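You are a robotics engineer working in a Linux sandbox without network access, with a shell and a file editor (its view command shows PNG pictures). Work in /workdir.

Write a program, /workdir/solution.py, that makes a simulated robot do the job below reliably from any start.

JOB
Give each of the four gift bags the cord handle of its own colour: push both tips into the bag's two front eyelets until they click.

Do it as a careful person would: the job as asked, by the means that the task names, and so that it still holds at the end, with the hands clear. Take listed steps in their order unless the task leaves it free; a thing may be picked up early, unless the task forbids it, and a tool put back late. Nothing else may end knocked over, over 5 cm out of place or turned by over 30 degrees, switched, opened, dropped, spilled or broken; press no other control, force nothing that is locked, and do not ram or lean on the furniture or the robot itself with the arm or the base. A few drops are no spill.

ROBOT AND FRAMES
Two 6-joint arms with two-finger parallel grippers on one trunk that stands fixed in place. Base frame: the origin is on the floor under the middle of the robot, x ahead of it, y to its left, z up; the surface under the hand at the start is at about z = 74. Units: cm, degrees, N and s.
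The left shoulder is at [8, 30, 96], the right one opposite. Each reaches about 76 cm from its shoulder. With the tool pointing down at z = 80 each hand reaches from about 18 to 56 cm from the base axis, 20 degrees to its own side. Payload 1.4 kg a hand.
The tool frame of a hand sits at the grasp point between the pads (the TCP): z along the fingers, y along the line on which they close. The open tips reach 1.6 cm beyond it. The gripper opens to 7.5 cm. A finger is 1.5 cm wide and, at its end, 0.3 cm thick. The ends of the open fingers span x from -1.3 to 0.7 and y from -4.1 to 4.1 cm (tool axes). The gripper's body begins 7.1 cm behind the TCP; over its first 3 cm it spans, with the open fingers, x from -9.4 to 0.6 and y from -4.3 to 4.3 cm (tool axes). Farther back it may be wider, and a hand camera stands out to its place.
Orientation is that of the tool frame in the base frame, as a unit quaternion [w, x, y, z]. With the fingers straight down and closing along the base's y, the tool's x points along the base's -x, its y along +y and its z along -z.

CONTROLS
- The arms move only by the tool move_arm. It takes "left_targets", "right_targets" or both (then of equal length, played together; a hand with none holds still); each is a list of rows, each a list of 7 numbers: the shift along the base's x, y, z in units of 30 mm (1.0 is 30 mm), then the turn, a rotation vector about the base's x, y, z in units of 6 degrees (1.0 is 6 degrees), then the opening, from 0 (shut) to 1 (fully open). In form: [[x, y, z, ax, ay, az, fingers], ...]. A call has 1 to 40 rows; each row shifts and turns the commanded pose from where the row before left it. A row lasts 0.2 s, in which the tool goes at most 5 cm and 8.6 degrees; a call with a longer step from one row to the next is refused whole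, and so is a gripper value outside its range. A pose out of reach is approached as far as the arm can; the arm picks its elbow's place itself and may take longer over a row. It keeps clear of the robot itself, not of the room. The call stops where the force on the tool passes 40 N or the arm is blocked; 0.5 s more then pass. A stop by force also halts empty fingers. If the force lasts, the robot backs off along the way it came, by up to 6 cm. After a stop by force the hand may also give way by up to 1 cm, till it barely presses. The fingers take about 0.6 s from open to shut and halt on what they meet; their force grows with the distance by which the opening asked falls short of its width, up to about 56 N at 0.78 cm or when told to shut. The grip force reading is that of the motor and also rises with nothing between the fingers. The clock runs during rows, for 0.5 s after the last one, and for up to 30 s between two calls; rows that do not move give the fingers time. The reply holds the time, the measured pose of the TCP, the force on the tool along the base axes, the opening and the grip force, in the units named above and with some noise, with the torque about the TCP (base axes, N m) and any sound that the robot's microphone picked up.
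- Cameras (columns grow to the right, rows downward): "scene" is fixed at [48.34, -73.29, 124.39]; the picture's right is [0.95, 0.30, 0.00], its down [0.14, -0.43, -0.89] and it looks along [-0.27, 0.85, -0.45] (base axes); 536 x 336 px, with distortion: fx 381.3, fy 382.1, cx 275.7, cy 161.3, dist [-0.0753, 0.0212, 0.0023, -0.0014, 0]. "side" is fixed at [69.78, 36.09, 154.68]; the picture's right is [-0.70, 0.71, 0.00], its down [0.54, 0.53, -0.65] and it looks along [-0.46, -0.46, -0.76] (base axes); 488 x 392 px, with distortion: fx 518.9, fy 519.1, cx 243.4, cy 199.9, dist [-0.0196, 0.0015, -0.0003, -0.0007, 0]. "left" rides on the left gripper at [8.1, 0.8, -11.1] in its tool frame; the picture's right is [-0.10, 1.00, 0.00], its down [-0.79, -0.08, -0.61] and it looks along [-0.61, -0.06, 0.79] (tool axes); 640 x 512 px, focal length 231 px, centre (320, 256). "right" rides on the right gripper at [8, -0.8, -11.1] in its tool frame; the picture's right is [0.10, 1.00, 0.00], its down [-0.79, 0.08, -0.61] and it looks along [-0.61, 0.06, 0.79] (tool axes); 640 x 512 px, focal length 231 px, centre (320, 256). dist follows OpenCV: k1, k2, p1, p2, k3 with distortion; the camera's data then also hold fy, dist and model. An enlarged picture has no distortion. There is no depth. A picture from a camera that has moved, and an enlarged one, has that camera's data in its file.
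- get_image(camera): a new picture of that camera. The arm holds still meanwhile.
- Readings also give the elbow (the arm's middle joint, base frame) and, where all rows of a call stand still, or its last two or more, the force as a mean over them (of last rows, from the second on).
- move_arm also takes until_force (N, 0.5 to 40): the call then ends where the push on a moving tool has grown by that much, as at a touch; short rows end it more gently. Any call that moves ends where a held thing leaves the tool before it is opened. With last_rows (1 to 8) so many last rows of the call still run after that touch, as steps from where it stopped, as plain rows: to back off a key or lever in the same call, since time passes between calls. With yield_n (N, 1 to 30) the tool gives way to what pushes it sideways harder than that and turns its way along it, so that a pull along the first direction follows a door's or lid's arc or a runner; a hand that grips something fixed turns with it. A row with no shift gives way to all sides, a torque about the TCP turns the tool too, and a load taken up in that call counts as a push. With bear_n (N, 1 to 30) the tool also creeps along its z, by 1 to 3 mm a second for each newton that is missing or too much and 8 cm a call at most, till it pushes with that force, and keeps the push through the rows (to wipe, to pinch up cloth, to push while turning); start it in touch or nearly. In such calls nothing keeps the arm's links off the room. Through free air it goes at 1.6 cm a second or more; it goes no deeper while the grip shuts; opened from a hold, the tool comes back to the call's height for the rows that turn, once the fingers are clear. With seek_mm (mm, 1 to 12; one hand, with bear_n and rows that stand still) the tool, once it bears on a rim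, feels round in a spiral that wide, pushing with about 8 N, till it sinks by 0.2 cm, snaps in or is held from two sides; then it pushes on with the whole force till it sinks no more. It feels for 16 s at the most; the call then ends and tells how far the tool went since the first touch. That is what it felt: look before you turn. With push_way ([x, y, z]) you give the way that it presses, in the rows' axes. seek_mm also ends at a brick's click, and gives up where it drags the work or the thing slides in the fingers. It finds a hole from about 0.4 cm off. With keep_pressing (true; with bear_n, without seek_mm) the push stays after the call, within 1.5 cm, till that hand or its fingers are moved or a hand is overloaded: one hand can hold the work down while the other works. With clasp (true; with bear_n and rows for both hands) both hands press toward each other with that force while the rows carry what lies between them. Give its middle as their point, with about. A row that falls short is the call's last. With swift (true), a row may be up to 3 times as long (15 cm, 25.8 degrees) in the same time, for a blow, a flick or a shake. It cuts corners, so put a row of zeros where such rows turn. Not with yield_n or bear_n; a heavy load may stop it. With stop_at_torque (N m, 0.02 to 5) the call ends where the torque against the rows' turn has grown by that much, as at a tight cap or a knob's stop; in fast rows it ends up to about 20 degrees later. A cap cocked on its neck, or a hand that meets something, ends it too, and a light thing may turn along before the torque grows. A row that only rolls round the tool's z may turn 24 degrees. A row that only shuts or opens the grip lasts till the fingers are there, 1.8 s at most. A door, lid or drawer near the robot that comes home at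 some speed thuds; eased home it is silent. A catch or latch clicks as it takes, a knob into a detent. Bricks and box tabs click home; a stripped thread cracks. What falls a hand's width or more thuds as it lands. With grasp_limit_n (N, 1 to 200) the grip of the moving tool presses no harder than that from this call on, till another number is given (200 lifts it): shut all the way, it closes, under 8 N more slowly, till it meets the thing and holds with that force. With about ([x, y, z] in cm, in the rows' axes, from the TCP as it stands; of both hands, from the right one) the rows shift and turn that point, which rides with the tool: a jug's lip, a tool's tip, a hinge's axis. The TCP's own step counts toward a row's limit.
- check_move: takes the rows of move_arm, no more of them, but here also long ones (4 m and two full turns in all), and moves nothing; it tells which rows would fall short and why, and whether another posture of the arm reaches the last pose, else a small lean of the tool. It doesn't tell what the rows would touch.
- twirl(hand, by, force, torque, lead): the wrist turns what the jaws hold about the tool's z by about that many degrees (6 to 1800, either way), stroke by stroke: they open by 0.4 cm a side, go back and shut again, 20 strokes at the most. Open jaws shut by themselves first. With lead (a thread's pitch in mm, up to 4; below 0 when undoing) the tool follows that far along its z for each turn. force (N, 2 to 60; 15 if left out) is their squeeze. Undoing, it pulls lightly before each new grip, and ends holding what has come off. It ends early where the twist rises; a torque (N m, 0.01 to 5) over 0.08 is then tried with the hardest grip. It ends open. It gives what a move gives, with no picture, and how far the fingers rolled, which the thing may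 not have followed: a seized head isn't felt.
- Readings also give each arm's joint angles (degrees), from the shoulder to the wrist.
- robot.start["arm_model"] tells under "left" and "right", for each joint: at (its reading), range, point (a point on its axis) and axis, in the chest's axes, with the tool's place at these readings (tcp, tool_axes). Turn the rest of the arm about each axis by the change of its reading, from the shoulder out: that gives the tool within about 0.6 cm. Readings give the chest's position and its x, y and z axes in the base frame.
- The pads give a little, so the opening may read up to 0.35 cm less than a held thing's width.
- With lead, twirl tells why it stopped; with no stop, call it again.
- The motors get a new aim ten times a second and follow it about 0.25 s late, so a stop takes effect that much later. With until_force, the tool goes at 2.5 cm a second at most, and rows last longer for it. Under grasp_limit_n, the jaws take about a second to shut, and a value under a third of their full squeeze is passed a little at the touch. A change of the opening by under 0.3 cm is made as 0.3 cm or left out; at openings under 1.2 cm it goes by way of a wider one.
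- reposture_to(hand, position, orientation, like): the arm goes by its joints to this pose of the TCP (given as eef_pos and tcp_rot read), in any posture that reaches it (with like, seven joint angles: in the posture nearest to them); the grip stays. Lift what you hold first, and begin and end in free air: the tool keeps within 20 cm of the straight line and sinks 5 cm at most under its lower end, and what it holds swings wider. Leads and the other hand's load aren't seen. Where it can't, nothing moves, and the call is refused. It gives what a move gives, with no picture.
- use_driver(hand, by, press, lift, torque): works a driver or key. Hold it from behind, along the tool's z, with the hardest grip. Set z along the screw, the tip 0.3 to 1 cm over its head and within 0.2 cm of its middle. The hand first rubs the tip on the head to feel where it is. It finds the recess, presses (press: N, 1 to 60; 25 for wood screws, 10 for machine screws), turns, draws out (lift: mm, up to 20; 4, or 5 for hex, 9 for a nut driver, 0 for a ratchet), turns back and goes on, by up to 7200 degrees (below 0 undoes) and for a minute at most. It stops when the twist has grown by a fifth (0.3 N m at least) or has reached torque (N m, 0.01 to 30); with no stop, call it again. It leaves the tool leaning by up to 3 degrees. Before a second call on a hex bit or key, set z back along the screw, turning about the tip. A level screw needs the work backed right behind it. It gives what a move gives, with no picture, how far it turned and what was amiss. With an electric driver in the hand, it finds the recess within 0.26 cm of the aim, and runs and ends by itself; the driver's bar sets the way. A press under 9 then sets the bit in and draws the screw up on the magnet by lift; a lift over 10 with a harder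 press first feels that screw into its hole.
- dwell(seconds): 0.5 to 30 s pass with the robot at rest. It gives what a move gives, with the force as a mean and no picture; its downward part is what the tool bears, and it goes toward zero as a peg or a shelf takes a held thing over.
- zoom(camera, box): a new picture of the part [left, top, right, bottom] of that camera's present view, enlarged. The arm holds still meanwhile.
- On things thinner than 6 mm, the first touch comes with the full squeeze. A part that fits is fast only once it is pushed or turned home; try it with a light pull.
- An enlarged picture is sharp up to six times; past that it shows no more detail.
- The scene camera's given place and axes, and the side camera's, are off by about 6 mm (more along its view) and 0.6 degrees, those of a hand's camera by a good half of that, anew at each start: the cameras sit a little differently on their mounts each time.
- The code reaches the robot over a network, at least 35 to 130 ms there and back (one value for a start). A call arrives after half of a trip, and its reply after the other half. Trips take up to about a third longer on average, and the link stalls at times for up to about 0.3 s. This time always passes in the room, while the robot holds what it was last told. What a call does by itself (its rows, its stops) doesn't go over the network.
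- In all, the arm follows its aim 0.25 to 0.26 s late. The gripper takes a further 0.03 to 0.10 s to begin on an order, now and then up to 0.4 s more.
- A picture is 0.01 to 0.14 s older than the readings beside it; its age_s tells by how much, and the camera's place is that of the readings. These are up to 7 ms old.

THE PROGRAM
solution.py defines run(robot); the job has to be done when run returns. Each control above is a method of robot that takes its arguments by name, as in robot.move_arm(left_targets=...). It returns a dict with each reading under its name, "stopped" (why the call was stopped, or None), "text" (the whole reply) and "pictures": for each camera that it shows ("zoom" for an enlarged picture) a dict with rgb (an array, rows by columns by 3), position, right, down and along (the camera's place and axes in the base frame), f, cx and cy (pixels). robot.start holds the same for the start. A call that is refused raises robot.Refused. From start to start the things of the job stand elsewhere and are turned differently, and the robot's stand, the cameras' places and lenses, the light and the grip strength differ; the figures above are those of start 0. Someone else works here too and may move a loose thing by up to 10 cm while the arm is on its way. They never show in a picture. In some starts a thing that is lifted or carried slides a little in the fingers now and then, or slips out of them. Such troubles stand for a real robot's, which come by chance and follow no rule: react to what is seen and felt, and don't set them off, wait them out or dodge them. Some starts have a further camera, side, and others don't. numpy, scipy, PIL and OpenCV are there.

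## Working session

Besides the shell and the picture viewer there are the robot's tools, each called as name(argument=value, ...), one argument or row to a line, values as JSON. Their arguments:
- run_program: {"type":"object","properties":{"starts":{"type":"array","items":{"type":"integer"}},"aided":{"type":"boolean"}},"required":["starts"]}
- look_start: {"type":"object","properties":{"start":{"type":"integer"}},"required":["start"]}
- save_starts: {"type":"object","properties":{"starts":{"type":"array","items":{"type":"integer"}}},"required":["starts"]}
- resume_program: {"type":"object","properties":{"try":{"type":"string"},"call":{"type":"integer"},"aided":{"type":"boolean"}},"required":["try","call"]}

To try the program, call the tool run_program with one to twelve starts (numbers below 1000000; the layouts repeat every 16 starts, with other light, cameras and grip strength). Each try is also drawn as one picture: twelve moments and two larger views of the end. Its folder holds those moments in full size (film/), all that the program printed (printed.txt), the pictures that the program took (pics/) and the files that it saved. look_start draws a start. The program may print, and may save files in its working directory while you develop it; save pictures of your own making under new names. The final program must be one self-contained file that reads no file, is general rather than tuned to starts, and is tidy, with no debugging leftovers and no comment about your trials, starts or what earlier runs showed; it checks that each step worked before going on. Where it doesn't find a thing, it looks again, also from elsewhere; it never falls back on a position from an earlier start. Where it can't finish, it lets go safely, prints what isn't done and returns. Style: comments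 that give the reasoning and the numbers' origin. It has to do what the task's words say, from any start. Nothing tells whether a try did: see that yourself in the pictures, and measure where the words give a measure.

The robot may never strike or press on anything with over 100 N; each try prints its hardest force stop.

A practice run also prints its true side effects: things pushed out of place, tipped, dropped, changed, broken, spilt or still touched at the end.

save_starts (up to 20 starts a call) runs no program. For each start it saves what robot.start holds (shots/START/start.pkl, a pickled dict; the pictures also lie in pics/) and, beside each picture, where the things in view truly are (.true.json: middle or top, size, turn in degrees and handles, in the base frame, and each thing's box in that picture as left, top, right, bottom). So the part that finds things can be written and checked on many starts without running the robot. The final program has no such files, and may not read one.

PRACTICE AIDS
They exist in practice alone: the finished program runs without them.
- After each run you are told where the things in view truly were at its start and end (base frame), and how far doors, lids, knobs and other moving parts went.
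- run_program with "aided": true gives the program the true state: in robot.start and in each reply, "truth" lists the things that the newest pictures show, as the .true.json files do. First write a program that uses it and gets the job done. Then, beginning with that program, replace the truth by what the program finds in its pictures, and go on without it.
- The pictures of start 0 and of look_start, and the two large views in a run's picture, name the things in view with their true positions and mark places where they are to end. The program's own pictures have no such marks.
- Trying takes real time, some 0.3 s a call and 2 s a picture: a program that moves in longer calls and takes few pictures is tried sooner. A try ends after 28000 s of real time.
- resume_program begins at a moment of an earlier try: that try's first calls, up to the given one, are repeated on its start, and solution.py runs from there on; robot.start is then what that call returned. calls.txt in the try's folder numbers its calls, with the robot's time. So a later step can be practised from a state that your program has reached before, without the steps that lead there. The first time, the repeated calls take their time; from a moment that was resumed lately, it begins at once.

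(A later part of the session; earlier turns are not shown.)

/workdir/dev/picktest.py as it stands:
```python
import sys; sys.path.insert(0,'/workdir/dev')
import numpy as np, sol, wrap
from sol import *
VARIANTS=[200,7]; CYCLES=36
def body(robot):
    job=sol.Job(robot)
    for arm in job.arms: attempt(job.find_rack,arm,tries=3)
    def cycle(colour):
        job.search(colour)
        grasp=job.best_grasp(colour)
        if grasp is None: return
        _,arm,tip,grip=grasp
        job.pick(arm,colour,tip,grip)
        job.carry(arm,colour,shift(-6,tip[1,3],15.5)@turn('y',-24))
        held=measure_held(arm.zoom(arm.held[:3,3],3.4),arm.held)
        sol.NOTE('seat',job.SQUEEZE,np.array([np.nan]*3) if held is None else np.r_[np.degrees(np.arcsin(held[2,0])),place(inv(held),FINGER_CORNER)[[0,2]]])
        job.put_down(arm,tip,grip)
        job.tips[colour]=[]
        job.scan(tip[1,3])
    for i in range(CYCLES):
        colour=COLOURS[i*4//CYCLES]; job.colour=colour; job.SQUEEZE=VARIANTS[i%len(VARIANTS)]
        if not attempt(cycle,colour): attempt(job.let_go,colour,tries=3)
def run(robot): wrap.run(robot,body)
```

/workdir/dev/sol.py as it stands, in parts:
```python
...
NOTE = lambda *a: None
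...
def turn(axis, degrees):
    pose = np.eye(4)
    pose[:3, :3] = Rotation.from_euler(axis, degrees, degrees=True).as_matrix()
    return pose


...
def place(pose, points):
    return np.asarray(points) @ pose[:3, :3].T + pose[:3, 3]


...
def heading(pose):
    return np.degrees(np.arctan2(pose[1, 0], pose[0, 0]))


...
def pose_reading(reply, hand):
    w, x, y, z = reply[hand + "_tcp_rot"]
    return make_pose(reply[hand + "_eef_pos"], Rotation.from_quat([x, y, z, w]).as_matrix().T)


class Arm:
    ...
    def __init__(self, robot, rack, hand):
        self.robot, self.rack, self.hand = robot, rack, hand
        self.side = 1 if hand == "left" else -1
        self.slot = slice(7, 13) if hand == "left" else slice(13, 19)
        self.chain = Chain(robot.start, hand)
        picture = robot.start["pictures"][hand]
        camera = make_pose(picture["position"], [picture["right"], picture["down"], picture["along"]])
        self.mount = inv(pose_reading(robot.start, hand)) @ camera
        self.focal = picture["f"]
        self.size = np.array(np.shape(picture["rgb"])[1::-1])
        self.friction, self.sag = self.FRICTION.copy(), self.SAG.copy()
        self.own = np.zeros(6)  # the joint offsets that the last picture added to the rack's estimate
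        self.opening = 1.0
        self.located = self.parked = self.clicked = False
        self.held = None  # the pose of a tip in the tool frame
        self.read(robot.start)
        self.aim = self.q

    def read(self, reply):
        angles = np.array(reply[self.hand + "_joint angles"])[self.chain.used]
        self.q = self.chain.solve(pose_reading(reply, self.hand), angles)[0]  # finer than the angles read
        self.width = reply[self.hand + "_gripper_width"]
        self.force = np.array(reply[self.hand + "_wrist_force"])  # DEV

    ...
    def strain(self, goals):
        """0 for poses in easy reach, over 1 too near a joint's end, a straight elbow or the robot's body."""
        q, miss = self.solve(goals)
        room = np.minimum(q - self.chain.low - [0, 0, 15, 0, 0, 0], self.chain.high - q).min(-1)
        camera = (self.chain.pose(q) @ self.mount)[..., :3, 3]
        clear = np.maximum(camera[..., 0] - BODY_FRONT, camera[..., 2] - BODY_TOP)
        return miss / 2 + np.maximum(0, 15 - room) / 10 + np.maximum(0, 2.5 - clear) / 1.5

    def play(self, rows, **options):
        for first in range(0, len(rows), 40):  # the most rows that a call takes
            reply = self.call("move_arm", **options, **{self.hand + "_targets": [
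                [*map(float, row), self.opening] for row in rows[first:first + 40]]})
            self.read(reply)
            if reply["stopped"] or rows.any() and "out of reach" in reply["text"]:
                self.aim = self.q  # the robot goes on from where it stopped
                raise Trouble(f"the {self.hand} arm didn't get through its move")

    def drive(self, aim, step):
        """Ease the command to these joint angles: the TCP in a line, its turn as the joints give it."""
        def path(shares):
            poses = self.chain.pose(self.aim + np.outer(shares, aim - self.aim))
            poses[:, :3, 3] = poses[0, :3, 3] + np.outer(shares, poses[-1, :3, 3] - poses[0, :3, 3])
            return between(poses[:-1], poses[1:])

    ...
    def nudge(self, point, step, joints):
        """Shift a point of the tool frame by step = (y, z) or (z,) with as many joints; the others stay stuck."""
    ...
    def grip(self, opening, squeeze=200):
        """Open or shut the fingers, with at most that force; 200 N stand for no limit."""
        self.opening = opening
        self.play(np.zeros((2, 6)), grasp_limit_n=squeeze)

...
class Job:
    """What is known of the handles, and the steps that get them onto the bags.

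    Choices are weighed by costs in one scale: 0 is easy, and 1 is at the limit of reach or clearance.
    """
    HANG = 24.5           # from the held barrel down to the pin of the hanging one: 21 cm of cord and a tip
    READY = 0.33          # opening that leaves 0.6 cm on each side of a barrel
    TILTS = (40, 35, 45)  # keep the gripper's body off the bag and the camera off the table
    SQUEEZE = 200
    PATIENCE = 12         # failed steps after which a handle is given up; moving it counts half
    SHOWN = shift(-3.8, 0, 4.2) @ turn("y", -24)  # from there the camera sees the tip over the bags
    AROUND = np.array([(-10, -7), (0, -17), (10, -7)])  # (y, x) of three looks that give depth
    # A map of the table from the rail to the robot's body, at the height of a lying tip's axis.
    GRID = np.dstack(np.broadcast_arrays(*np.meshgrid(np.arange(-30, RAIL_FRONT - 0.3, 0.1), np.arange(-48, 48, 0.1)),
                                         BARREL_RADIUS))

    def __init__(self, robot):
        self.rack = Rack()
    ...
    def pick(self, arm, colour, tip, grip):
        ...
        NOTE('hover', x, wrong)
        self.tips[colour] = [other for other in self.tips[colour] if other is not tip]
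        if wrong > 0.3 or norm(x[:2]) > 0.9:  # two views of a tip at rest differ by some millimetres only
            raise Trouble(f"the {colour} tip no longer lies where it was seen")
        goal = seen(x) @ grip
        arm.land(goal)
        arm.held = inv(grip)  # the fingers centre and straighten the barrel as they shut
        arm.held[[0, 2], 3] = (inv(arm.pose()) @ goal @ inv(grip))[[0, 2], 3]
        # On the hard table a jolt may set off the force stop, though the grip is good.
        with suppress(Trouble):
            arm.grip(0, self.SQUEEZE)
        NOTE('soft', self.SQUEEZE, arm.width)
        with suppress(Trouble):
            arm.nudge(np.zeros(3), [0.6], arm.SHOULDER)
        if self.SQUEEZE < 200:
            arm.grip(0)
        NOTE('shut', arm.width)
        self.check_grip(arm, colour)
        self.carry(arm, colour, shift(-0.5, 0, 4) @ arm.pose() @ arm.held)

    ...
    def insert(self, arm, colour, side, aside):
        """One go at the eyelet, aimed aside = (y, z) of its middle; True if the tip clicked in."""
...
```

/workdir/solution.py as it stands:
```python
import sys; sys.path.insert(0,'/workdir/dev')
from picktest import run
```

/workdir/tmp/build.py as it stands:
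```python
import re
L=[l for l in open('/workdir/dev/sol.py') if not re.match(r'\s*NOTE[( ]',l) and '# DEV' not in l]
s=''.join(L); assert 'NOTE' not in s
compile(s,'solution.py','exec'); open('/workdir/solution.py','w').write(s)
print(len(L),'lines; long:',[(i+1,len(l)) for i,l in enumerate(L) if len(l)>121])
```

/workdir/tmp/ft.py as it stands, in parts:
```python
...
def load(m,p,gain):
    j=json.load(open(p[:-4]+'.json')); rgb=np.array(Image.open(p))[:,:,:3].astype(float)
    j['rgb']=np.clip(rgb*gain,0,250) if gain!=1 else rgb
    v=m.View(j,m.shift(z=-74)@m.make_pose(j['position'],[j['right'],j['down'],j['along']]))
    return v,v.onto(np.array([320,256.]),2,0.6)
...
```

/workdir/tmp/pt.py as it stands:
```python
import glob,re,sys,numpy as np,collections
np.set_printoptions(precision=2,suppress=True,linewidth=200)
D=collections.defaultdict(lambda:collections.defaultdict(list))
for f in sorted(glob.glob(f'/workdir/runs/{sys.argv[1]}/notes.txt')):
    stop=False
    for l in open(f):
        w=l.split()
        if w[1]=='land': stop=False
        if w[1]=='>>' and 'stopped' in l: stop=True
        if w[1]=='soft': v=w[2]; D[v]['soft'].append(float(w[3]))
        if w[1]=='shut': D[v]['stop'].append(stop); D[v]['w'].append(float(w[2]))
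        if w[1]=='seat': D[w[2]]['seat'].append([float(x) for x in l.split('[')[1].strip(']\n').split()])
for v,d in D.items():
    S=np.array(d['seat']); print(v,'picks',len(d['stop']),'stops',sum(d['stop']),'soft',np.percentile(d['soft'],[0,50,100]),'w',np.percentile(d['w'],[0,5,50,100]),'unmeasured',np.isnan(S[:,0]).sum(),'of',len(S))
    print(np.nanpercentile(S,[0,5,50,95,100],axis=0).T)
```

run_program(
  starts=[640006,303202,777708,21,859210,8025],
  aided=true,
)

```text
start 640006: the program ran to its end; ended at 1171 s after 743 calls; force stops 0; side effects: none; picture: runs/037_start640006/film.png
truly, at the start (base frame, cm): red cord handle middle [31.4, 2.2, 74.3]; red handle tip middle [38.0, 4.1, 74.6], turned -95.0 degrees; red handle tip middle [37.6, -0.9, 74.6], turned -95.0 degrees; yellow cord handle middle [24.9, 23.2, 73.6]; yellow handle tip middle [30.6, 26.6, 74.6], turned -82.0 degrees; yellow handle tip middle [31.3, 21.7, 74.6], turned -82.0 degrees; blue cord handle middle [27.9, -16.3, 74.3]; blue handle tip middle [33.1, -11.8, 74.6], turned -71.0 degrees; blue handle tip middle [34.8, -16.5, 74.6], turned -71.0 degrees; green cord handle middle [36.0, 13.8, 74.3]; green handle tip middle [42.9, 13.5, 74.6], turned -114.0 degrees; green handle tip middle [40.9, 8.9, 74.6], turned -114.0 degrees; feed plate middle [47.5, 41.5, 75.3], turned 0.0 degrees; bridge middle [39.5, 49.2, 74.6], turned -90.0 degrees
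truly, at the end (base frame, cm): red cord handle middle [32.4, -2.6, 74.3]; red handle tip middle [36.7, 1.8, 74.6], turned -90.0 degrees; red handle tip middle [37.4, -0.8, 74.6], turned -97.0 degrees; yellow cord handle middle [24.9, 23.2, 73.6]; yellow handle tip middle [30.6, 26.6, 74.6], turned -82.0 degrees; yellow handle tip middle [31.3, 21.7, 74.6], turned -82.0 degrees; blue cord handle middle [31.7, -17.5, 74.3]; blue handle tip middle [33.1, -11.7, 74.6], turned -66.0 degrees; blue handle tip middle [33.4, -14.2, 74.6], turned -71.0 degrees; green cord handle middle [35.7, 10.9, 74.3]; green handle tip middle [42.9, 13.4, 74.6], turned -114.0 degrees; green handle tip middle [41.0, 8.0, 74.6], turned -96.0 degrees; bridge middle [39.5, 49.2, 74.6], turned -90.0 degrees; feed plate middle [47.5, 41.5, 75.3], turned 0.0 degrees; bridge middle [39.5, 54.8, 74.6], turned -90.0 degrees; bearing block middle [37.3, 61.8, 75.3], turned -90.0 degrees
done {'red': [], 'yellow': [], 'green': [], 'blue': []} clock 1168.0

start 303202: the program ran to its end; ended at 1459 s after 940 calls; force stops 3, the hardest at 40 N; side effects: none; picture: runs/037_start303202/film.png
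truly, at the start (base frame, cm): red cord handle middle [34.7, -4.2, 74.3]; red handle tip middle [41.3, -2.2, 74.6], turned -94.0 degrees; red handle tip middle [40.9, -7.2, 74.6], turned -94.0 degrees; yellow cord handle middle [30.5, 21.8, 74.3]; yellow handle tip middle [37.3, 22.9, 74.6], turned -102.0 degrees; yellow handle tip middle [36.3, 18.0, 74.6], turned -102.0 degrees; blue cord handle middle [33.2, -25.7, 74.3]; blue handle tip middle [37.1, -20.0, 74.6], turned -55.0 degrees; blue handle tip middle [39.9, -24.1, 74.6], turned -55.0 degrees; green cord handle middle [33.9, 7.5, 74.3]; green handle tip middle [40.8, 6.6, 74.6], turned -119.0 degrees; green handle tip middle [38.4, 2.3, 74.6], turned -119.0 degrees; feed plate middle [47.5, 36.5, 75.3], turned 0.0 degrees
truly, at the end (base frame, cm): red cord handle middle [34.8, -7.8, 74.3]; red handle tip middle [40.1, -4.3, 74.6], turned -106.0 degrees; red handle tip middle [40.7, -7.5, 74.6], turned -95.0 degrees; yellow cord handle middle [33.1, 24.7, 74.3]; yellow handle tip middle [36.3, 21.6, 74.6], turned -101.0 degrees; yellow handle tip middle [35.5, 18.9, 74.6], turned -113.0 degrees; blue cord handle middle [34.5, -25.9, 74.4]; blue handle tip middle [33.4, -22.0, 74.6], turned -159.0 degrees; blue handle tip middle [36.0, -22.7, 74.7], turned 130.0 degrees; green cord handle middle [35.6, 9.5, 74.3]; green handle tip middle [38.8, 6.4, 74.6], turned -120.0 degrees; green handle tip middle [38.3, 2.7, 74.6], turned -118.0 degrees; bridge middle [39.5, 44.2, 74.6], turned -90.0 degrees; bridge middle [39.5, 49.8, 74.6], turned -90.0 degrees; feed plate middle [47.5, 36.5, 75.3], turned 0.0 degrees; bearing block middle [37.3, 56.8, 75.3], turned -90.0 degrees
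done {'red': [], 'yellow': [], 'green': [], 'blue': []} clock 1455.8

start 777708: the program ran to its end; ended at 1212 s after 761 calls; force stops 0; side effects: none; picture: runs/037_start777708/film.png
truly, at the start (base frame, cm): red cord handle middle [32.3, 3.4, 74.3]; red handle tip middle [39.2, 3.2, 74.6], turned -112.0 degrees; red handle tip middle [37.3, -1.4, 74.6], turned -112.0 degrees; yellow cord handle middle [34.7, 25.6, 74.3]; yellow handle tip middle [39.0, 31.0, 74.6], turned -60.0 degrees; yellow handle tip middle [41.5, 26.7, 74.6], turned -60.0 degrees; blue cord handle middle [27.6, -10.2, 74.3]; blue handle tip middle [33.5, -6.6, 74.6], turned -80.0 degrees; blue handle tip middle [34.4, -11.5, 74.6], turned -80.0 degrees; green cord handle middle [28.5, 13.1, 74.3]; green handle tip middle [33.4, 17.9, 74.6], turned -67.0 degrees; green handle tip middle [35.4, 13.3, 74.6], turned -67.0 degrees; feed plate middle [47.5, 46.5, 75.3], turned 0.0 degrees; bridge middle [39.5, 54.2, 74.6], turned -90.0 degrees
truly, at the end (base frame, cm): red cord handle middle [34.2, 4.8, 74.3]; red handle tip middle [37.7, 2.1, 74.6], turned -110.0 degrees; red handle tip middle [37.2, -1.6, 74.6], turned -112.0 degrees; yellow cord handle middle [34.8, 28.9, 74.3]; yellow handle tip middle [39.7, 30.3, 74.6], turned -64.0 degrees; yellow handle tip middle [41.5, 26.8, 74.6], turned -61.0 degrees; blue cord handle middle [32.3, -12.0, 74.3]; blue handle tip middle [33.5, -6.6, 74.6], turned -77.0 degrees; blue handle tip middle [34.0, -10.8, 74.6], turned -86.0 degrees; green cord handle middle [32.3, 11.6, 74.4]; green handle tip middle [33.4, 18.0, 74.6], turned -67.0 degrees; green handle tip middle [34.0, 14.2, 74.6], turned 114.0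 degrees; feed plate middle [47.5, 46.5, 75.3], turned 0.0 degrees; bridge middle [39.5, 54.2, 74.6], turned -90.0 degrees; bridge middle [39.5, 59.8, 74.6], turned -90.0 degrees; side cheek middle [55.0, 55.0, 78.1], turned -90.0 degrees
done {'red': [], 'yellow': [], 'green': [], 'blue': []} clock 1208.2

start 21: the program ran to its end; ended at 1539 s after 939 calls; force stops 0; side effects: none; picture: runs/037_start21/film.png
truly, at the start (base frame, cm): red cord handle middle [29.1, -7.2, 74.3]; red handle tip middle [35.7, -5.1, 74.6], turned -94.0 degrees; red handle tip middle [35.4, -10.1, 74.6], turned -94.0 degrees; yellow cord handle middle [35.2, 20.9, 74.3]; yellow handle tip middle [41.9, 19.0, 74.6], turned -127.0 degrees; yellow handle tip middle [38.9, 15.0, 74.6], turned -127.0 degrees; blue cord handle middle [30.1, -24.7, 74.3]; blue handle tip middle [35.7, -20.6, 74.6], turned -75.0 degrees; blue handle tip middle [37.0, -25.4, 74.6], turned -75.0 degrees; green cord handle middle [32.1, 5.5, 74.3]; green handle tip middle [38.1, 9.0, 74.6], turned -80.0 degrees; green handle tip middle [38.9, 4.1, 74.6], turned -80.0 degrees; feed plate middle [47.5, 31.5, 75.3], turned 0.0 degrees
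truly, at the end (base frame, cm): red cord handle middle [31.1, -4.5, 74.3]; red handle tip middle [35.4, -6.3, 74.6], turned -89.0 degrees; red handle tip middle [35.1, -9.9, 74.6], turned -97.0 degrees; yellow cord handle middle [34.9, 17.7, 74.3]; yellow handle tip middle [41.2, 19.4, 74.6], turned -123.0 degrees; yellow handle tip middle [39.4, 16.8, 74.6], turned -130.0 degrees; blue cord handle middle [31.2, -21.4, 74.3]; blue handle tip middle [35.8, -21.6, 74.6], turned -68.0 degrees; blue handle tip middle [36.8, -25.2, 74.6], turned -77.0 degrees; green cord handle middle [33.9, 8.7, 74.3]; green handle tip middle [36.9, 8.1, 74.6], turned -68.0 degrees; green handle tip middle [38.9, 4.1, 74.6], turned -82.0 degrees; bridge middle [39.5, 39.2, 74.6], turned -90.0 degrees; bridge middle [39.5, 44.8, 74.6], turned -90.0 degrees; bearing block middle [37.3, 51.8, 75.3], turned -90.0 degrees; feed plate middle [47.5, 31.5, 75.3], turned 0.0 degrees
done {'red': [], 'yellow': [], 'green': [], 'blue': []} clock 1535.7

start 859210: the program ran to its end; ended at 1700 s after 1005 calls; force stops 0; side effects: none; picture: runs/037_start859210/film.png
truly, at the start (base frame, cm): red cord handle middle [36.9, 0.1, 74.3]; red handle tip middle [43.7, -1.1, 74.6], turned -121.0 degrees; red handle tip middle [41.1, -5.4, 74.6], turned -121.0 degrees; yellow cord handle middle [33.6, 20.9, 74.3]; yellow handle tip middle [40.5, 20.3, 74.6], turned -116.0 degrees; yellow handle tip middle [38.3, 15.8, 74.6], turned -116.0 degrees; blue cord handle middle [30.4, -12.7, 73.9]; blue handle tip middle [37.1, -11.3, 74.6], turned -99.0 degrees; blue handle tip middle [36.3, -16.2, 74.6], turned -99.0 degrees; green cord handle middle [41.0, 12.0, 74.3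]; green handle tip middle [47.9, 12.8, 74.6], turned -104.0 degrees; green handle tip middle [46.6, 8.0, 74.6], turned -104.0 degrees; feed plate middle [52.5, 36.5, 75.3], turned 0.0 degrees; bridge middle [44.5, 44.2, 74.6], turned -90.0 degrees
truly, at the end (base frame, cm): red cord handle middle [37.3, 1.9, 74.3]; red handle tip middle [42.6, -1.1, 74.6], turned -119.0 degrees; red handle tip middle [40.6, -4.2, 74.6], turned -123.0 degrees; yellow cord handle middle [36.7, 17.5, 74.4]; yellow handle tip middle [39.5, 20.7, 74.6], turned -82.0 degrees; yellow handle tip middle [36.5, 13.9, 74.6], turned 65.0 degrees; blue cord handle middle [39.3, -11.0, 74.3]; blue handle tip middle [38.3, -12.5, 74.6], turned 112.0 degrees; blue handle tip middle [38.0, -10.6, 74.6], turned -95.0 degrees; green cord handle middle [41.1, 9.2, 74.3]; green handle tip middle [47.9, 12.8, 74.6], turned -103.0 degrees; green handle tip middle [46.0, 8.6, 74.6], turned -91.0 degrees; bridge middle [44.5, 44.2, 74.6], turned -90.0 degrees; bridge middle [44.5, 49.8, 74.6], turned -90.0 degrees; bearing block middle [42.3, 56.8, 75.3], turned -90.0 degrees; feed plate middle [52.5, 36.5, 75.3], turned 0.0 degrees
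done {'red': [], 'yellow': [], 'green': [], 'blue': []} clock 1695.7

start 8025: the program ran to its end; ended at 1813 s after 1051 calls; force stops 0; side effects: none; picture: runs/037_start8025/film.png
truly, at the start (base frame, cm): red cord handle middle [38.3, -10.3, 74.3]; red handle tip middle [43.4, -5.6, 74.6], turned -69.0 degrees; red handle tip middle [45.2, -10.3, 74.6], turned -69.0 degrees; yellow cord handle middle [29.9, 19.2, 73.6]; yellow handle tip middle [36.3, 21.0, 74.6], turned -95.0 degrees; yellow handle tip middle [35.9, 16.2, 74.6], turned -95.0 degrees; blue cord handle middle [29.3, -14.2, 73.0]; blue handle tip middle [33.4, -10.4, 74.6], turned -80.0 degrees; blue handle tip middle [36.5, -15.5, 74.6], turned -84.0 degrees; green cord handle middle [37.6, 11.6, 74.3]; green handle tip middle [44.5, 12.0, 74.6], turned -108.0 degrees; green handle tip middle [42.9, 7.2, 74.6], turned -108.0 degrees
truly, at the end (base frame, cm): red cord handle middle [39.2, -11.4, 74.3]; red handle tip middle [42.2, -5.2, 74.6], turned -75.0 degrees; red handle tip middle [44.6, -9.3, 74.6], turned -68.0 degrees; yellow cord handle middle [33.6, 22.7, 74.3]; yellow handle tip middle [33.4, 20.0, 74.6], turned 74.0 degrees; yellow handle tip middle [36.3, 15.7, 74.6], turned -133.0 degrees; blue cord handle middle [37.1, -3.4, 74.5]; blue handle tip middle [39.9, -0.7, 74.7], turned 110.0 degrees; blue handle tip middle [35.9, -12.8, 74.6], turned 177.0 degrees; green cord handle middle [37.9, 8.0, 74.3]; green handle tip middle [44.0, 11.6, 74.6], turned -108.0 degrees; green handle tip middle [43.1, 7.9, 74.6], turned -96.0 degrees; feed plate middle [52.5, 36.5, 75.3], turned 0.0 degrees
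Setback: the left arm didn't get through its move.
Setback: the left arm didn't get through its move.
Setback: the left arm didn't get through its move.
Setback: the left arm didn't get through its move.
Setback: the left arm didn't get through its move.
done {'red': [], 'yellow': [], 'green': [], 'blue': []} clock 1808.0
```

```bash
cd /workdir && python3 tmp/pt.py '03[67]_*'; grep -B1 -A2 "stopped" runs/037_start303202/notes.txt | sed 's/  */ /g' | cut -c1-150; grep ">>" runs/037_start8025/notes.txt | cut -c1-200
```

```text
200 picks 108 stops 3 soft [1.02 1.06 1.1 ] w [1.02 1.03 1.05 1.08] unmeasured 2 of 108
[[34.61 34.96 39.82 40.46 41.23]
 [-1.04 -0.46 -0.26  0.02  0.19]
 [-0.56 -0.54 -0.52 -0.47 -0.37]]
15 picks 10 stops 0 soft [1.08 1.08 1.1 ] w [1.03 1.04 1.06 1.08] unmeasured 0 of 10
[[39.85 39.88 40.17 45.4  49.28]
 [-0.34 -0.34 -0.16  0.03  0.08]
 [-0.84 -0.7  -0.51 -0.5  -0.5 ]]
7 picks 107 stops 0 soft [1.07 1.12 1.15] w [1.01 1.03 1.05 1.08] unmeasured 4 of 107
[[34.25 34.77 39.85 40.52 45.47]
 [-0.59 -0.49 -0.26 -0.02  0.05]
 [-0.64 -0.54 -0.51 -0.47 -0.35]]
39 land [-0.11 0.13 -0.21 0.51 0.57 0.04] [-1.7 0.3 5.1]
40 >> ['stopped in row 1 (left hand): the force on the tool passed its limit at 40 N (the readings are from after the stop); the commanded pose is now
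40 soft 200 1.03
41 shut 1.03
--
355 land [-0.23 0.06 -0.23 -0. 0.85 -0.19] [-2.9 1.5 8.1]
356 >> ['stopped in row 2 (left hand): the force on the tool passed its limit at 40 N (the readings are from after the stop); the commanded pose is no
356 soft 200 1.04
357 shut 1.04
--
403 land [-0.25 -0.01 -0.2 0.33 0.68 -0.24] [-3. 0.6 8.6]
404 >> ['stopped in row 2 (left hand): the force on the tool passed its limit at 40 N (the readings are from after the stop); the commanded pose is no
404 soft 200 1.04
405 shut 1.05
878 >> ["left hand out of reach, approached as far as the arm can: row 4 (row 4: the arm would meet the robot's body; short by 0.7 cm and 0.0 degrees)"] None
907 >> ["left hand out of reach, approached as far as the arm can: row 4 (row 4: the arm would meet the robot's body; short by 1.1 cm and 0.0 degrees)"] None
937 >> ["left hand out of reach, approached as far as the arm can: row 4 (row 4: the arm would meet the robot's body; short by 1.0 cm and 0.0 degrees)"] None
967 >> ["left hand out of reach, approached as far as the arm can: row 4 (row 4: the arm would meet the robot's body; short by 1.1 cm and 0.0 degrees)"] None
1007 >> ["left hand out of reach, approached as far as the arm can: row 17 (row 17: the arm would meet the robot's body; short by 0.5 cm and 1.0 degrees)"] None
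```

```bash
cd /workdir && cat > tmp/body.py <<'E'
import glob,pickle,sys,numpy as np; sys.path.insert(0,'dev')
import sol
from scipy.spatial.transform import Rotation
np.set_printoptions(precision=1,suppress=True,linewidth=200)
for f in sorted(glob.glob('runs/0[23]*/log.pkl')):
    for n,(name,k,r) in enumerate(pickle.load(open(f,'rb'))):
        if name=='move_arm' and "robot's body" in r['text']:
            h='left' if 'left_targets' in k else 'right'
            P=sol.pose_reading(r,h); cam=sol.place(P,[8.1,0.8,-11.1])
            print(f[5:-8],n+1,h,'tcp',P[:3,3],'yaw %.0f'%sol.heading(P@sol.turn('y',180)),'cam',cam,'elb',np.array(r[h+'_elbow']),'q',np.array(r[h+'_joint angles']))
E
python3 tmp/body.py | tail -32; grep -h -B1 "nan" runs/037_*/notes.txt | sed 's/  */ /g' | cut -c1-120
```

```text
035_start777708 244 left tcp [ 32.3 -13.4  78.6] yaw 9 cam [ 19.2 -14.2  82.8] elb [ 15.6   9.  111.9] q [ 65.4  52.9   0.   74.5  38.4 123.8  69.4]
037_start8025 878 left tcp [31.2 -9.8 82.5] yaw 5 cam [ 18.3 -10.3  87.2] elb [ 14.8  11.9 115.2] q [ 64.1  43.2   0.   82.2  42.5 121.8  66. ]
037_start8025 907 left tcp [31.1 -9.  82.2] yaw 5 cam [18.3 -9.6 87.1] elb [ 14.8  12.3 115.5] q [ 63.6  42.3   0.   84.3  41.5 121.   65.7]
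037_start8025 937 left tcp [31.2 -9.7 82.2] yaw 5 cam [ 18.3 -10.2  87.1] elb [ 14.8  12.  115.3] q [ 63.8  43.1   0.   82.7  41.9 120.9  65.9]
037_start8025 967 left tcp [31.  -9.7 82.3] yaw 5 cam [ 18.1 -10.2  87.1] elb [ 14.7  11.9 115.3] q [ 64.3  43.1   0.   82.5  42.3 121.5  66. ]
037_start8025 1007 left tcp [32.  -9.3 79.3] yaw 4 cam [19.1 -9.6 84.2] elb [ 15.6  11.4 114.4] q [ 62.7  45.7   0.   85.5  35.4 120.4  63.3]
788 held [-0.76 -0.03 -0.3 0.39 15.85 2.48] 0.43 0.71
788 seat 7 [nan nan nan]
--
837 held [ 0.12 0.01 -0.12 0. 1.81 0.25] 0.55 0.71
837 seat 7 [nan nan nan]
--
334 held [ 0.06 -0.05 -0.12 -0.15 -16.62 0.99] 0.43 0.81
334 seat 200 [nan nan nan]
--
803 held [-0.4 -0. 0.14 -0. 0.28 0. ] 0.48 0.76
803 seat 7 [nan nan nan]
--
831 held [ 0.19 -0.04 -0.15 -0.15 -18.17 0.99] 0.46 0.79
831 seat 200 [nan nan nan]
--
899 held [ 0.18 0.01 0.08 -0.01 -0.49 0.75] 0.52 0.65
899 seat 7 [nan nan nan]
```

```bash
cd /workdir && python3 - <<'E'
s=open('dev/sol.py').read()
a=s.index("        # On the hard table a jolt may set off the force stop"); b=s.index("        NOTE('shut', arm.width)")
s=s[:a]+'''        # A full squeeze may jolt the fingers against the table. They shut slowly under
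        # 8 N, which lifts the tip well enough, and tighten in the air.
        with suppress(Trouble):  # a force stop needn't spoil the grip; its width tells
            arm.grip(0, 7)
        with suppress(Trouble):
            arm.nudge(np.zeros(3), [0.6], arm.SHOULDER)
        arm.grip(0)
'''+s[b:]
s=s.replace("    SQUEEZE = 200\n","")
s=s.replace('''        self.opening = 1.0
        self.located = self.parked''','''        self.berth = 2.5  # cm between camera and body that count as easy; friction puts the aim that far off
        self.opening = 1.0
        self.located = self.parked''')
s=s.replace("np.maximum(0, 2.5 - clear) / 1.5","np.maximum(0, self.berth - clear) / 1.5")
s=s.replace('''                self.aim = self.q  # the robot goes on from where it stopped
''','''                self.aim = self.q  # the robot goes on from where it stopped
                if "robot's body" in reply["text"]:
                    self.berth += 0.4  # or the same reach would be planned again
''')
open('dev/sol.py','w').write(s)
E
diff tmp/sol_034.py dev/sol.py; python3 tmp/build.py; cp dev/sol.py tmp/sol_038.py; cp solution.py tmp/final_038.py; python3 -m pyflakes solution.py 2>&1 | head; grep -n "NOTE\|DEV\|/workdir\|open(" solution.py
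```

```text
522a523
>         self.berth = 2.5  # cm between camera and body that count as easy; friction puts the aim that far off
565c566
<         return miss / 2 + np.maximum(0, 15 - room) / 10 + np.maximum(0, 2.5 - clear) / 1.5
---
>         return miss / 2 + np.maximum(0, 15 - room) / 10 + np.maximum(0, self.berth - clear) / 1.5
567c568
<     def play(self, rows):
---
>     def play(self, rows, **options):
569c570
<             reply = self.call("move_arm", **{self.hand + "_targets": [
---
>             reply = self.call("move_arm", **options, **{self.hand + "_targets": [
573a575,576
>                 if "robot's body" in reply["text"]:
>                     self.berth += 0.4  # or the same reach would be planned again
658c661,662
<     def grip(self, opening):
---
>     def grip(self, opening, squeeze=200):
>         """Open or shut the fingers, with at most that force; 200 N stand for no limit."""
660c664
<         self.play(np.zeros((2, 6)))
---
>         self.play(np.zeros((2, 6)), grasp_limit_n=squeeze)
962,964c966,969
<         # On the hard table a jolt may set off the force stop, though the grip is good.
<         with suppress(Trouble):
<             arm.grip(0)
---
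>         # A full squeeze may jolt the fingers against the table. They shut slowly under
>         # 8 N, which lifts the tip well enough, and tighten in the air.
>         with suppress(Trouble):  # a force stop needn't spoil the grip; its width tells
>             arm.grip(0, 7)
966a972
>         arm.grip(0)
1197 lines; long: []
python3.13: No module named pyflakes
```

```bash
cd /workdir && python3 -c "
import random,glob; random.seed(38)
used={int(d.split('start')[-1]) for d in glob.glob('runs/*_start*')}
L=[16*random.randrange(1000,62000)+k for k in range(16)]; random.shuffle(L); print(L,[n%16 for n in L],used&set(L))"
```

```text
[465858, 747768, 653580, 807155, 686528, 409146, 457569, 85446, 400199, 713341, 501849, 194366, 635311, 775476, 122501, 61803] [2, 8, 12, 3, 0, 10, 1, 6, 7, 13, 9, 14, 15, 4, 5, 11] set()
```

run_program(
  starts=[465858,747768,653580,807155,686528,409146,457569,85446],
)

```text
start 465858: the program ran to its end; ended at 506 s after 312 calls; force stops 0; side effects: none; picture: runs/038_start465858/film.png
truly, at the start (base frame, cm): red cord handle middle [34.7, -4.2, 74.3]; red handle tip middle [41.3, -2.2, 74.6], turned -94.0 degrees; red handle tip middle [40.9, -7.2, 74.6], turned -94.0 degrees; yellow cord handle middle [30.5, 21.8, 74.3]; yellow handle tip middle [37.3, 22.9, 74.6], turned -102.0 degrees; yellow handle tip middle [36.3, 18.0, 74.6], turned -102.0 degrees; blue cord handle middle [33.2, -25.7, 74.3]; blue handle tip middle [37.1, -20.0, 74.6], turned -55.0 degrees; blue handle tip middle [39.9, -24.1, 74.6], turned -55.0 degrees; green cord handle middle [33.9, 7.5, 74.3]; green handle tip middle [40.8, 6.6, 74.6], turned -119.0 degrees; green handle tip middle [38.4, 2.3, 74.6], turned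 -119.0 degrees; feed plate middle [47.5, 36.5, 75.3], turned 0.0 degrees; bridge middle [39.5, 44.2, 74.6], turned -90.0 degrees
truly, at the end (base frame, cm): red cord handle middle [43.0, 20.2, 81.2]; red handle tip middle [46.3, 22.4, 85.3], turned -90.0 degrees; red handle tip middle [46.3, 17.4, 85.3], turned -91.0 degrees; yellow cord handle middle [42.9, 7.5, 81.2]; yellow handle tip middle [46.3, 4.8, 85.3], turned 90.0 degrees; yellow handle tip middle [46.3, 9.8, 85.3], turned -90.0 degrees; blue cord handle middle [43.0, -5.0, 81.2]; blue handle tip middle [46.3, -2.8, 85.3], turned -90.0 degrees; blue handle tip middle [46.3, -7.8, 85.3], turned 89.0 degrees; green cord handle middle [42.9, -18.0, 81.2]; green handle tip middle [46.3, -20.4, 85.3], turned -90.0 degrees; green handle tip middle [46.3, -15.4, 85.3], turned 90.0 degrees; feed plate middle [47.5, 36.5, 75.3], turned 0.0 degrees; side cheek middle [55.0, 45.0, 78.1], turned -90.0 degrees
All four handles are fitted.

start 747768: the program ran to its end; ended at 489 s after 311 calls; force stops 0; side effects: none; picture: runs/038_start747768/film.png
truly, at the start (base frame, cm): red cord handle middle [40.4, -2.0, 74.3]; red handle tip middle [47.1, -0.4, 74.6], turned -98.0 degrees; red handle tip middle [46.4, -5.4, 74.6], turned -98.0 degrees; yellow cord handle middle [39.0, 22.1, 74.3]; yellow handle tip middle [45.9, 22.7, 74.6], turned -106.0 degrees; yellow handle tip middle [44.5, 17.9, 74.6], turned -106.0 degrees; blue cord handle middle [33.1, -14.1, 74.3]; blue handle tip middle [39.0, -10.4, 74.6], turned -79.0 degrees; blue handle tip middle [39.9, -15.3, 74.6], turned -79.0 degrees; green cord handle middle [35.7, 6.3, 74.3]; green handle tip middle [41.4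, 10.2, 74.6], turned -77.0 degrees; green handle tip middle [42.6, 5.4, 74.6], turned -77.0 degrees; bridge middle [44.5, 44.2, 74.6], turned -90.0 degrees; bearing block middle [42.3, 56.8, 75.3], turned -90.0 degrees; bridge middle [44.5, 49.8, 74.6], turned -90.0 degrees; feed plate middle [52.5, 36.5, 75.3], turned 0.0 degrees
truly, at the end (base frame, cm): red cord handle middle [48.0, 19.6, 81.2]; red handle tip middle [51.3, 22.4, 85.3], turned 91.0 degrees; red handle tip middle [51.2, 17.4, 85.3], turned -90.0 degrees; yellow cord handle middle [48.0, 7.0, 81.2]; yellow handle tip middle [51.3, 9.8, 85.3], turned 90.0 degrees; yellow handle tip middle [51.3, 4.8, 85.3], turned -90.0 degrees; blue cord handle middle [47.9, -5.4, 81.2]; blue handle tip middle [51.3, -7.8, 85.3], turned -91.0 degrees; blue handle tip middle [51.2, -2.8, 85.3], turned 89.0 degrees; green cord handle middle [48.0, -17.6, 81.2]; green handle tip middle [51.3, -15.4, 85.3], turned -90.0 degrees; green handle tip middle [51.3, -20.4, 85.3], turned 118.0 degrees; bridge middle [44.5, 44.2, 74.6], turned -90.0 degrees; bridge middle [44.5, 49.8, 74.6], turned -90.0 degrees; bearing block middle [42.3, 56.8, 75.3], turned -90.0 degrees; feed plate middle [52.5, 36.5, 75.3], turned 0.0 degrees
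All four handles are fitted.

start 653580: the program ran to its end; ended at 480 s after 311 calls; force stops 0; side effects: none; picture: runs/038_start653580/film.png
truly, at the start (base frame, cm): red cord handle middle [32.3, 3.4, 74.3]; red handle tip middle [39.2, 3.2, 74.6], turned -112.0 degrees; red handle tip middle [37.3, -1.4, 74.6], turned -112.0 degrees; yellow cord handle middle [34.7, 25.6, 74.3]; yellow handle tip middle [39.0, 31.0, 74.6], turned -60.0 degrees; yellow handle tip middle [41.5, 26.7, 74.6], turned -60.0 degrees; blue cord handle middle [27.6, -10.2, 74.3]; blue handle tip middle [33.5, -6.6, 74.6], turned -80.0 degrees; blue handle tip middle [34.4, -11.5, 74.6], turned -80.0 degrees; green cord handle middle [28.5, 13.1, 74.3]; green handle tip middle [33.4, 17.9, 74.6], turned -67.0 degrees; green handle tip middle [35.4, 13.3, 74.6], turned -67.0 degrees; feed plate middle [47.5, 46.5, 75.3], turned 0.0 degrees; bridge middle [39.5, 54.2, 74.6], turned -90.0 degrees; bridge middle [39.5, 59.8, 74.6], turned -90.0 degrees
truly, at the end (base frame, cm): red cord handle middle [43.0, 30.0, 81.2]; red handle tip middle [46.3, 27.4, 85.3], turned 90.0 degrees; red handle tip middle [46.3, 32.4, 85.3], turned -90.0 degrees; yellow cord handle middle [43.0, 17.0, 81.2]; yellow handle tip middle [46.3, 19.8, 85.3], turned 91.0 degrees; yellow handle tip middle [46.3, 14.8, 85.3], turned -90.0 degrees; blue cord handle middle [42.9, 4.8, 81.3]; blue handle tip middle [46.3, 2.2, 85.4], turned 89.0 degrees; blue handle tip middle [46.3, 7.2, 85.3], turned -90.0 degrees; green cord handle middle [43.0, -8.1, 81.2]; green handle tip middle [46.3, -5.4, 85.3], turned -88.0 degrees; green handle tip middle [46.3, -10.4, 85.3], turned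 -90.0 degrees; bridge middle [39.5, 54.2, 74.6], turned -90.0 degrees; feed plate middle [47.5, 46.5, 75.3], turned 0.0 degrees; bridge middle [39.5, 59.8, 74.6], turned -90.0 degrees; side cheek middle [55.0, 55.0, 78.1], turned -90.0 degrees
All four handles are fitted.

start 807155: the program ran to its end; ended at 500 s after 314 calls; force stops 0; side effects: none; picture: runs/038_start807155/film.png
truly, at the start (base frame, cm): red cord handle middle [36.6, -6.1, 74.3]; red handle tip middle [43.5, -7.0, 74.6], turned -118.0 degrees; red handle tip middle [41.1, -11.4, 74.6], turned -118.0 degrees; yellow cord handle middle [31.1, 19.0, 74.1]; yellow handle tip middle [37.5, 21.6, 74.6], turned -90.0 degrees; yellow handle tip middle [37.5, 16.6, 74.6], turned -90.0 degrees; blue cord handle middle [34.0, -17.3, 74.3]; blue handle tip middle [40.5, -15.0, 74.6], turned -91.0 degrees; blue handle tip middle [40.4, -20.0, 74.6], turned -91.0 degrees; green cord handle middle [38.9, 4.3, 74.3]; green handle tip middle [44.2, 8.7, 74.6], turned -72.0 degrees; green handle tip middle [45.8, 3.9, 74.6], turned -72.0 degrees
truly, at the end (base frame, cm): red cord handle middle [48.0, 20.2, 81.2]; red handle tip middle [51.3, 22.4, 85.3], turned -90.0 degrees; red handle tip middle [51.3, 17.4, 85.3], turned 96.0 degrees; yellow cord handle middle [48.0, 7.0, 81.2]; yellow handle tip middle [51.3, 9.8, 85.3], turned -86.0 degrees; yellow handle tip middle [51.3, 4.8, 85.3], turned -90.0 degrees; blue cord handle middle [47.8, -5.4, 81.3]; blue handle tip middle [51.2, -7.8, 85.3], turned -92.0 degrees; blue handle tip middle [51.2, -2.8, 85.3], turned 90.0 degrees; green cord handle middle [47.9, -17.8, 81.2]; green handle tip middle [51.3, -20.4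, 85.3], turned 90.0 degrees; green handle tip middle [51.2, -15.4, 85.3], turned -90.0 degrees; bridge middle [44.5, 44.2, 74.6], turned -90.0 degrees; bridge middle [44.5, 49.8, 74.6], turned -90.0 degrees; bearing block middle [42.3, 56.8, 75.3], turned -90.0 degrees; feed plate middle [52.5, 36.5, 75.3], turned 0.0 degrees
All four handles are fitted.

start 686528: the program ran to its end; ended at 509 s after 326 calls; force stops 0; side effects: none; picture: runs/038_start686528/film.png
truly, at the start (base frame, cm): red cord handle middle [30.5, -12.9, 74.3]; red handle tip middle [36.1, -8.9, 74.6], turned -76.0 degrees; red handle tip middle [37.3, -13.7, 74.6], turned -76.0 degrees; yellow cord handle middle [27.4, 8.7, 74.3]; yellow handle tip middle [34.3, 8.7, 74.6], turned -111.0 degrees; yellow handle tip middle [32.5, 4.1, 74.6], turned -111.0 degrees; blue cord handle middle [33.6, -21.2, 74.3]; blue handle tip middle [40.4, -19.6, 74.6], turned -98.0 degrees; blue handle tip middle [39.7, -24.6, 74.6], turned -98.0 degrees; green cord handle middle [32.6, -1.6, 74.3]; green handle tip middle [38.0, 2.7, 74.6], turned -73.0 degrees; green handle tip middle [39.5, -2.1, 74.6], turned -73.0 degrees; feed plate middle [47.5, 26.5, 75.3], turned 0.0 degrees; bridge middle [39.5, 34.2, 74.6], turned -90.0 degrees
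truly, at the end (base frame, cm): red cord handle middle [43.0, 10.2, 81.3]; red handle tip middle [46.3, 12.4, 85.3], turned -89.0 degrees; red handle tip middle [46.3, 7.4, 85.3], turned 92.0 degrees; yellow cord handle middle [42.9, -2.8, 81.2]; yellow handle tip middle [46.3, -5.2, 85.3], turned -90.0 degrees; yellow handle tip middle [46.3, -0.2, 85.3], turned 90.0 degrees; blue cord handle middle [43.0, -15.0, 81.2]; blue handle tip middle [46.3, -12.8, 85.3], turned -90.0 degrees; blue handle tip middle [46.2, -17.8, 85.3], turned 93.0 degrees; green cord handle middle [42.9, -27.8, 81.3]; green handle tip middle [46.3, -30.4, 85.3], turned 90.0 degrees; green handle tip middle [46.3, -25.4, 85.3], turned -90.0 degrees; bridge middle [39.5, 34.2, 74.6], turned -90.0 degrees; feed plate middle [47.5, 26.5, 75.3], turned 0.0 degrees; side cheek middle [55.0, 35.0, 78.1], turned -90.0 degrees; side cheek middle [55.0, 40.8, 78.1], turned -90.0 degrees
All four handles are fitted.

start 409146: the program ran to its end; ended at 473 s after 310 calls; force stops 0; side effects: none; picture: runs/038_start409146/film.png
truly, at the start (base frame, cm): red cord handle middle [36.9, 0.1, 74.3]; red handle tip middle [43.7, -1.1, 74.6], turned -121.0 degrees; red handle tip middle [41.1, -5.4, 74.6], turned -121.0 degrees; yellow cord handle middle [33.6, 20.9, 74.3]; yellow handle tip middle [40.5, 20.3, 74.6], turned -116.0 degrees; yellow handle tip middle [38.3, 15.8, 74.6], turned -116.0 degrees; blue cord handle middle [30.4, -12.7, 73.9]; blue handle tip middle [37.1, -11.3, 74.6], turned -99.0 degrees; blue handle tip middle [36.3, -16.2, 74.6], turned -99.0 degrees; green cord handle middle [41.0, 12.0, 74.3]; green handle tip middle [47.9, 12.8,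 74.6], turned -104.0 degrees; green handle tip middle [46.6, 8.0, 74.6], turned -104.0 degrees; bearing block middle [42.3, 56.8, 75.3], turned -90.0 degrees; bridge middle [44.5, 49.8, 74.6], turned -90.0 degrees; bridge middle [44.5, 44.2, 74.6], turned -90.0 degrees; feed plate middle [52.5, 36.5, 75.3], turned 0.0 degrees
truly, at the end (base frame, cm): red cord handle middle [47.9, 19.8, 81.2]; red handle tip middle [51.3, 17.4, 85.3], turned -90.0 degrees; red handle tip middle [51.3, 22.4, 85.3], turned 90.0 degrees; yellow cord handle middle [48.0, 7.0, 81.2]; yellow handle tip middle [51.3, 9.8, 85.3], turned 95.0 degrees; yellow handle tip middle [51.3, 4.8, 85.3], turned -90.0 degrees; blue cord handle middle [47.9, -5.1, 81.3]; blue handle tip middle [51.3, -7.8, 85.3], turned 91.0 degrees; blue handle tip middle [51.3, -2.8, 85.3], turned -89.0 degrees; green cord handle middle [48.0, -18.2, 81.2]; green handle tip middle [51.3, -15.4, 85.3], turned 90.0 degrees; green handle tip middle [51.2, -20.4, 85.3], turned -90.0 degrees; bridge middle [44.5, 44.2, 74.6], turned -90.0 degrees; bridge middle [44.5, 49.8, 74.6], turned -90.0 degrees; bearing block middle [42.3, 56.8, 75.3], turned -90.0 degrees; feed plate middle [52.5, 36.5, 75.3], turned 0.0 degrees
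All four handles are fitted.

start 457569: the program ran to its end; ended at 464 s after 302 calls; force stops 0; side effects: none; picture: runs/038_start457569/film.png
truly, at the start (base frame, cm): red cord handle middle [35.9, -11.6, 74.3]; red handle tip middle [42.8, -12.0, 74.6], turned -115.0 degrees; red handle tip middle [40.6, -16.5, 74.6], turned -115.0 degrees; yellow cord handle middle [25.2, 6.7, 73.8]; yellow handle tip middle [29.0, 12.4, 74.6], turned -56.0 degrees; yellow handle tip middle [31.8, 8.3, 74.6], turned -56.0 degrees; blue cord handle middle [30.4, -26.5, 74.3]; blue handle tip middle [35.3, -21.7, 74.6], turned -66.0 degrees; blue handle tip middle [37.3, -26.2, 74.6], turned -66.0 degrees; green cord handle middle [33.3, 3.8, 74.3]; green handle tip middle [40.0, 5.7, 74.6], turned -96.0 degrees; green handle tip middle [39.5, 0.7, 74.6], turned -96.0 degrees; feed plate middle [47.5, 31.5, 75.3], turned 0.0 degrees
truly, at the end (base frame, cm): red cord handle middle [43.0, 15.2, 81.1]; red handle tip middle [46.3, 17.4, 85.3], turned -90.0 degrees; red handle tip middle [46.3, 12.4, 85.3], turned -14.0 degrees; yellow cord handle middle [43.0, 1.9, 81.2]; yellow handle tip middle [46.3, 4.8, 85.3], turned 76.0 degrees; yellow handle tip middle [46.3, -0.2, 85.3], turned -89.0 degrees; blue cord handle middle [43.0, -10.6, 81.2]; blue handle tip middle [46.3, -7.8, 85.3], turned 90.0 degrees; blue handle tip middle [46.2, -12.8, 85.3], turned -90.0 degrees; green cord handle middle [43.0, -23.1, 81.1]; green handle tip middle [46.3, -20.4, 85.3], turned -92.0 degrees; green handle tip middle [46.3, -25.4, 85.3], turned -90.0 degrees; bridge middle [39.5, 39.2, 74.6], turned -90.0 degrees; bridge middle [39.5, 44.8, 74.6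], turned -90.0 degrees; bearing block middle [37.3, 51.8, 75.3], turned -90.0 degrees; feed plate middle [47.5, 31.5, 75.3], turned 0.0 degrees
All four handles are fitted.

start 85446: the program ran to its end; ended at 566 s after 358 calls; force stops 0; side effects: none; picture: runs/038_start85446/film.png
truly, at the start (base frame, cm): red cord handle middle [31.4, 2.2, 74.3]; red handle tip middle [38.0, 4.1, 74.6], turned -95.0 degrees; red handle tip middle [37.6, -0.9, 74.6], turned -95.0 degrees; yellow cord handle middle [24.9, 23.2, 73.6]; yellow handle tip middle [30.6, 26.6, 74.6], turned -82.0 degrees; yellow handle tip middle [31.3, 21.7, 74.6], turned -82.0 degrees; blue cord handle middle [27.9, -16.3, 74.3]; blue handle tip middle [33.1, -11.8, 74.6], turned -71.0 degrees; blue handle tip middle [34.8, -16.5, 74.6], turned -71.0 degrees; green cord handle middle [36.0, 13.8, 74.3]; green handle tip middle [42.9, 13.5, 74.6], turned -114.0 degrees; green handle tip middle [40.9, 8.9, 74.6], turned -114.0 degrees; feed plate middle [47.5, 41.5, 75.3], turned 0.0 degrees; bridge middle [39.5, 49.2, 74.6], turned -90.0 degrees
truly, at the end (base frame, cm): red cord handle middle [43.0, 25.2, 81.2]; red handle tip middle [46.3, 27.4, 85.3], turned -90.0 degrees; red handle tip middle [46.3, 22.4, 85.3], turned 84.0 degrees; yellow cord handle middle [42.9, 12.5, 81.2]; yellow handle tip middle [46.3, 9.8, 85.3], turned 89.0 degrees; yellow handle tip middle [46.3, 14.8, 85.3], turned -90.0 degrees; blue cord handle middle [43.0, -0.6, 81.1]; blue handle tip middle [46.3, 2.2, 85.3], turned -100.0 degrees; blue handle tip middle [46.2, -2.8, 85.3], turned -90.0 degrees; green cord handle middle [43.0, -13.1, 81.2]; green handle tip middle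 [46.3, -10.4, 85.3], turned -90.0 degrees; green handle tip middle [46.3, -15.4, 85.3], turned -90.0 degrees; bridge middle [39.5, 49.2, 74.6], turned -90.0 degrees; feed plate middle [47.5, 41.5, 75.3], turned 0.0 degrees; bridge middle [39.5, 54.8, 74.6], turned -90.0 degrees; bearing block middle [37.3, 61.8, 75.3], turned -90.0 degrees
Setback: the yellow tip doesn't sit well in the fingers.
All four handles are fitted.
```

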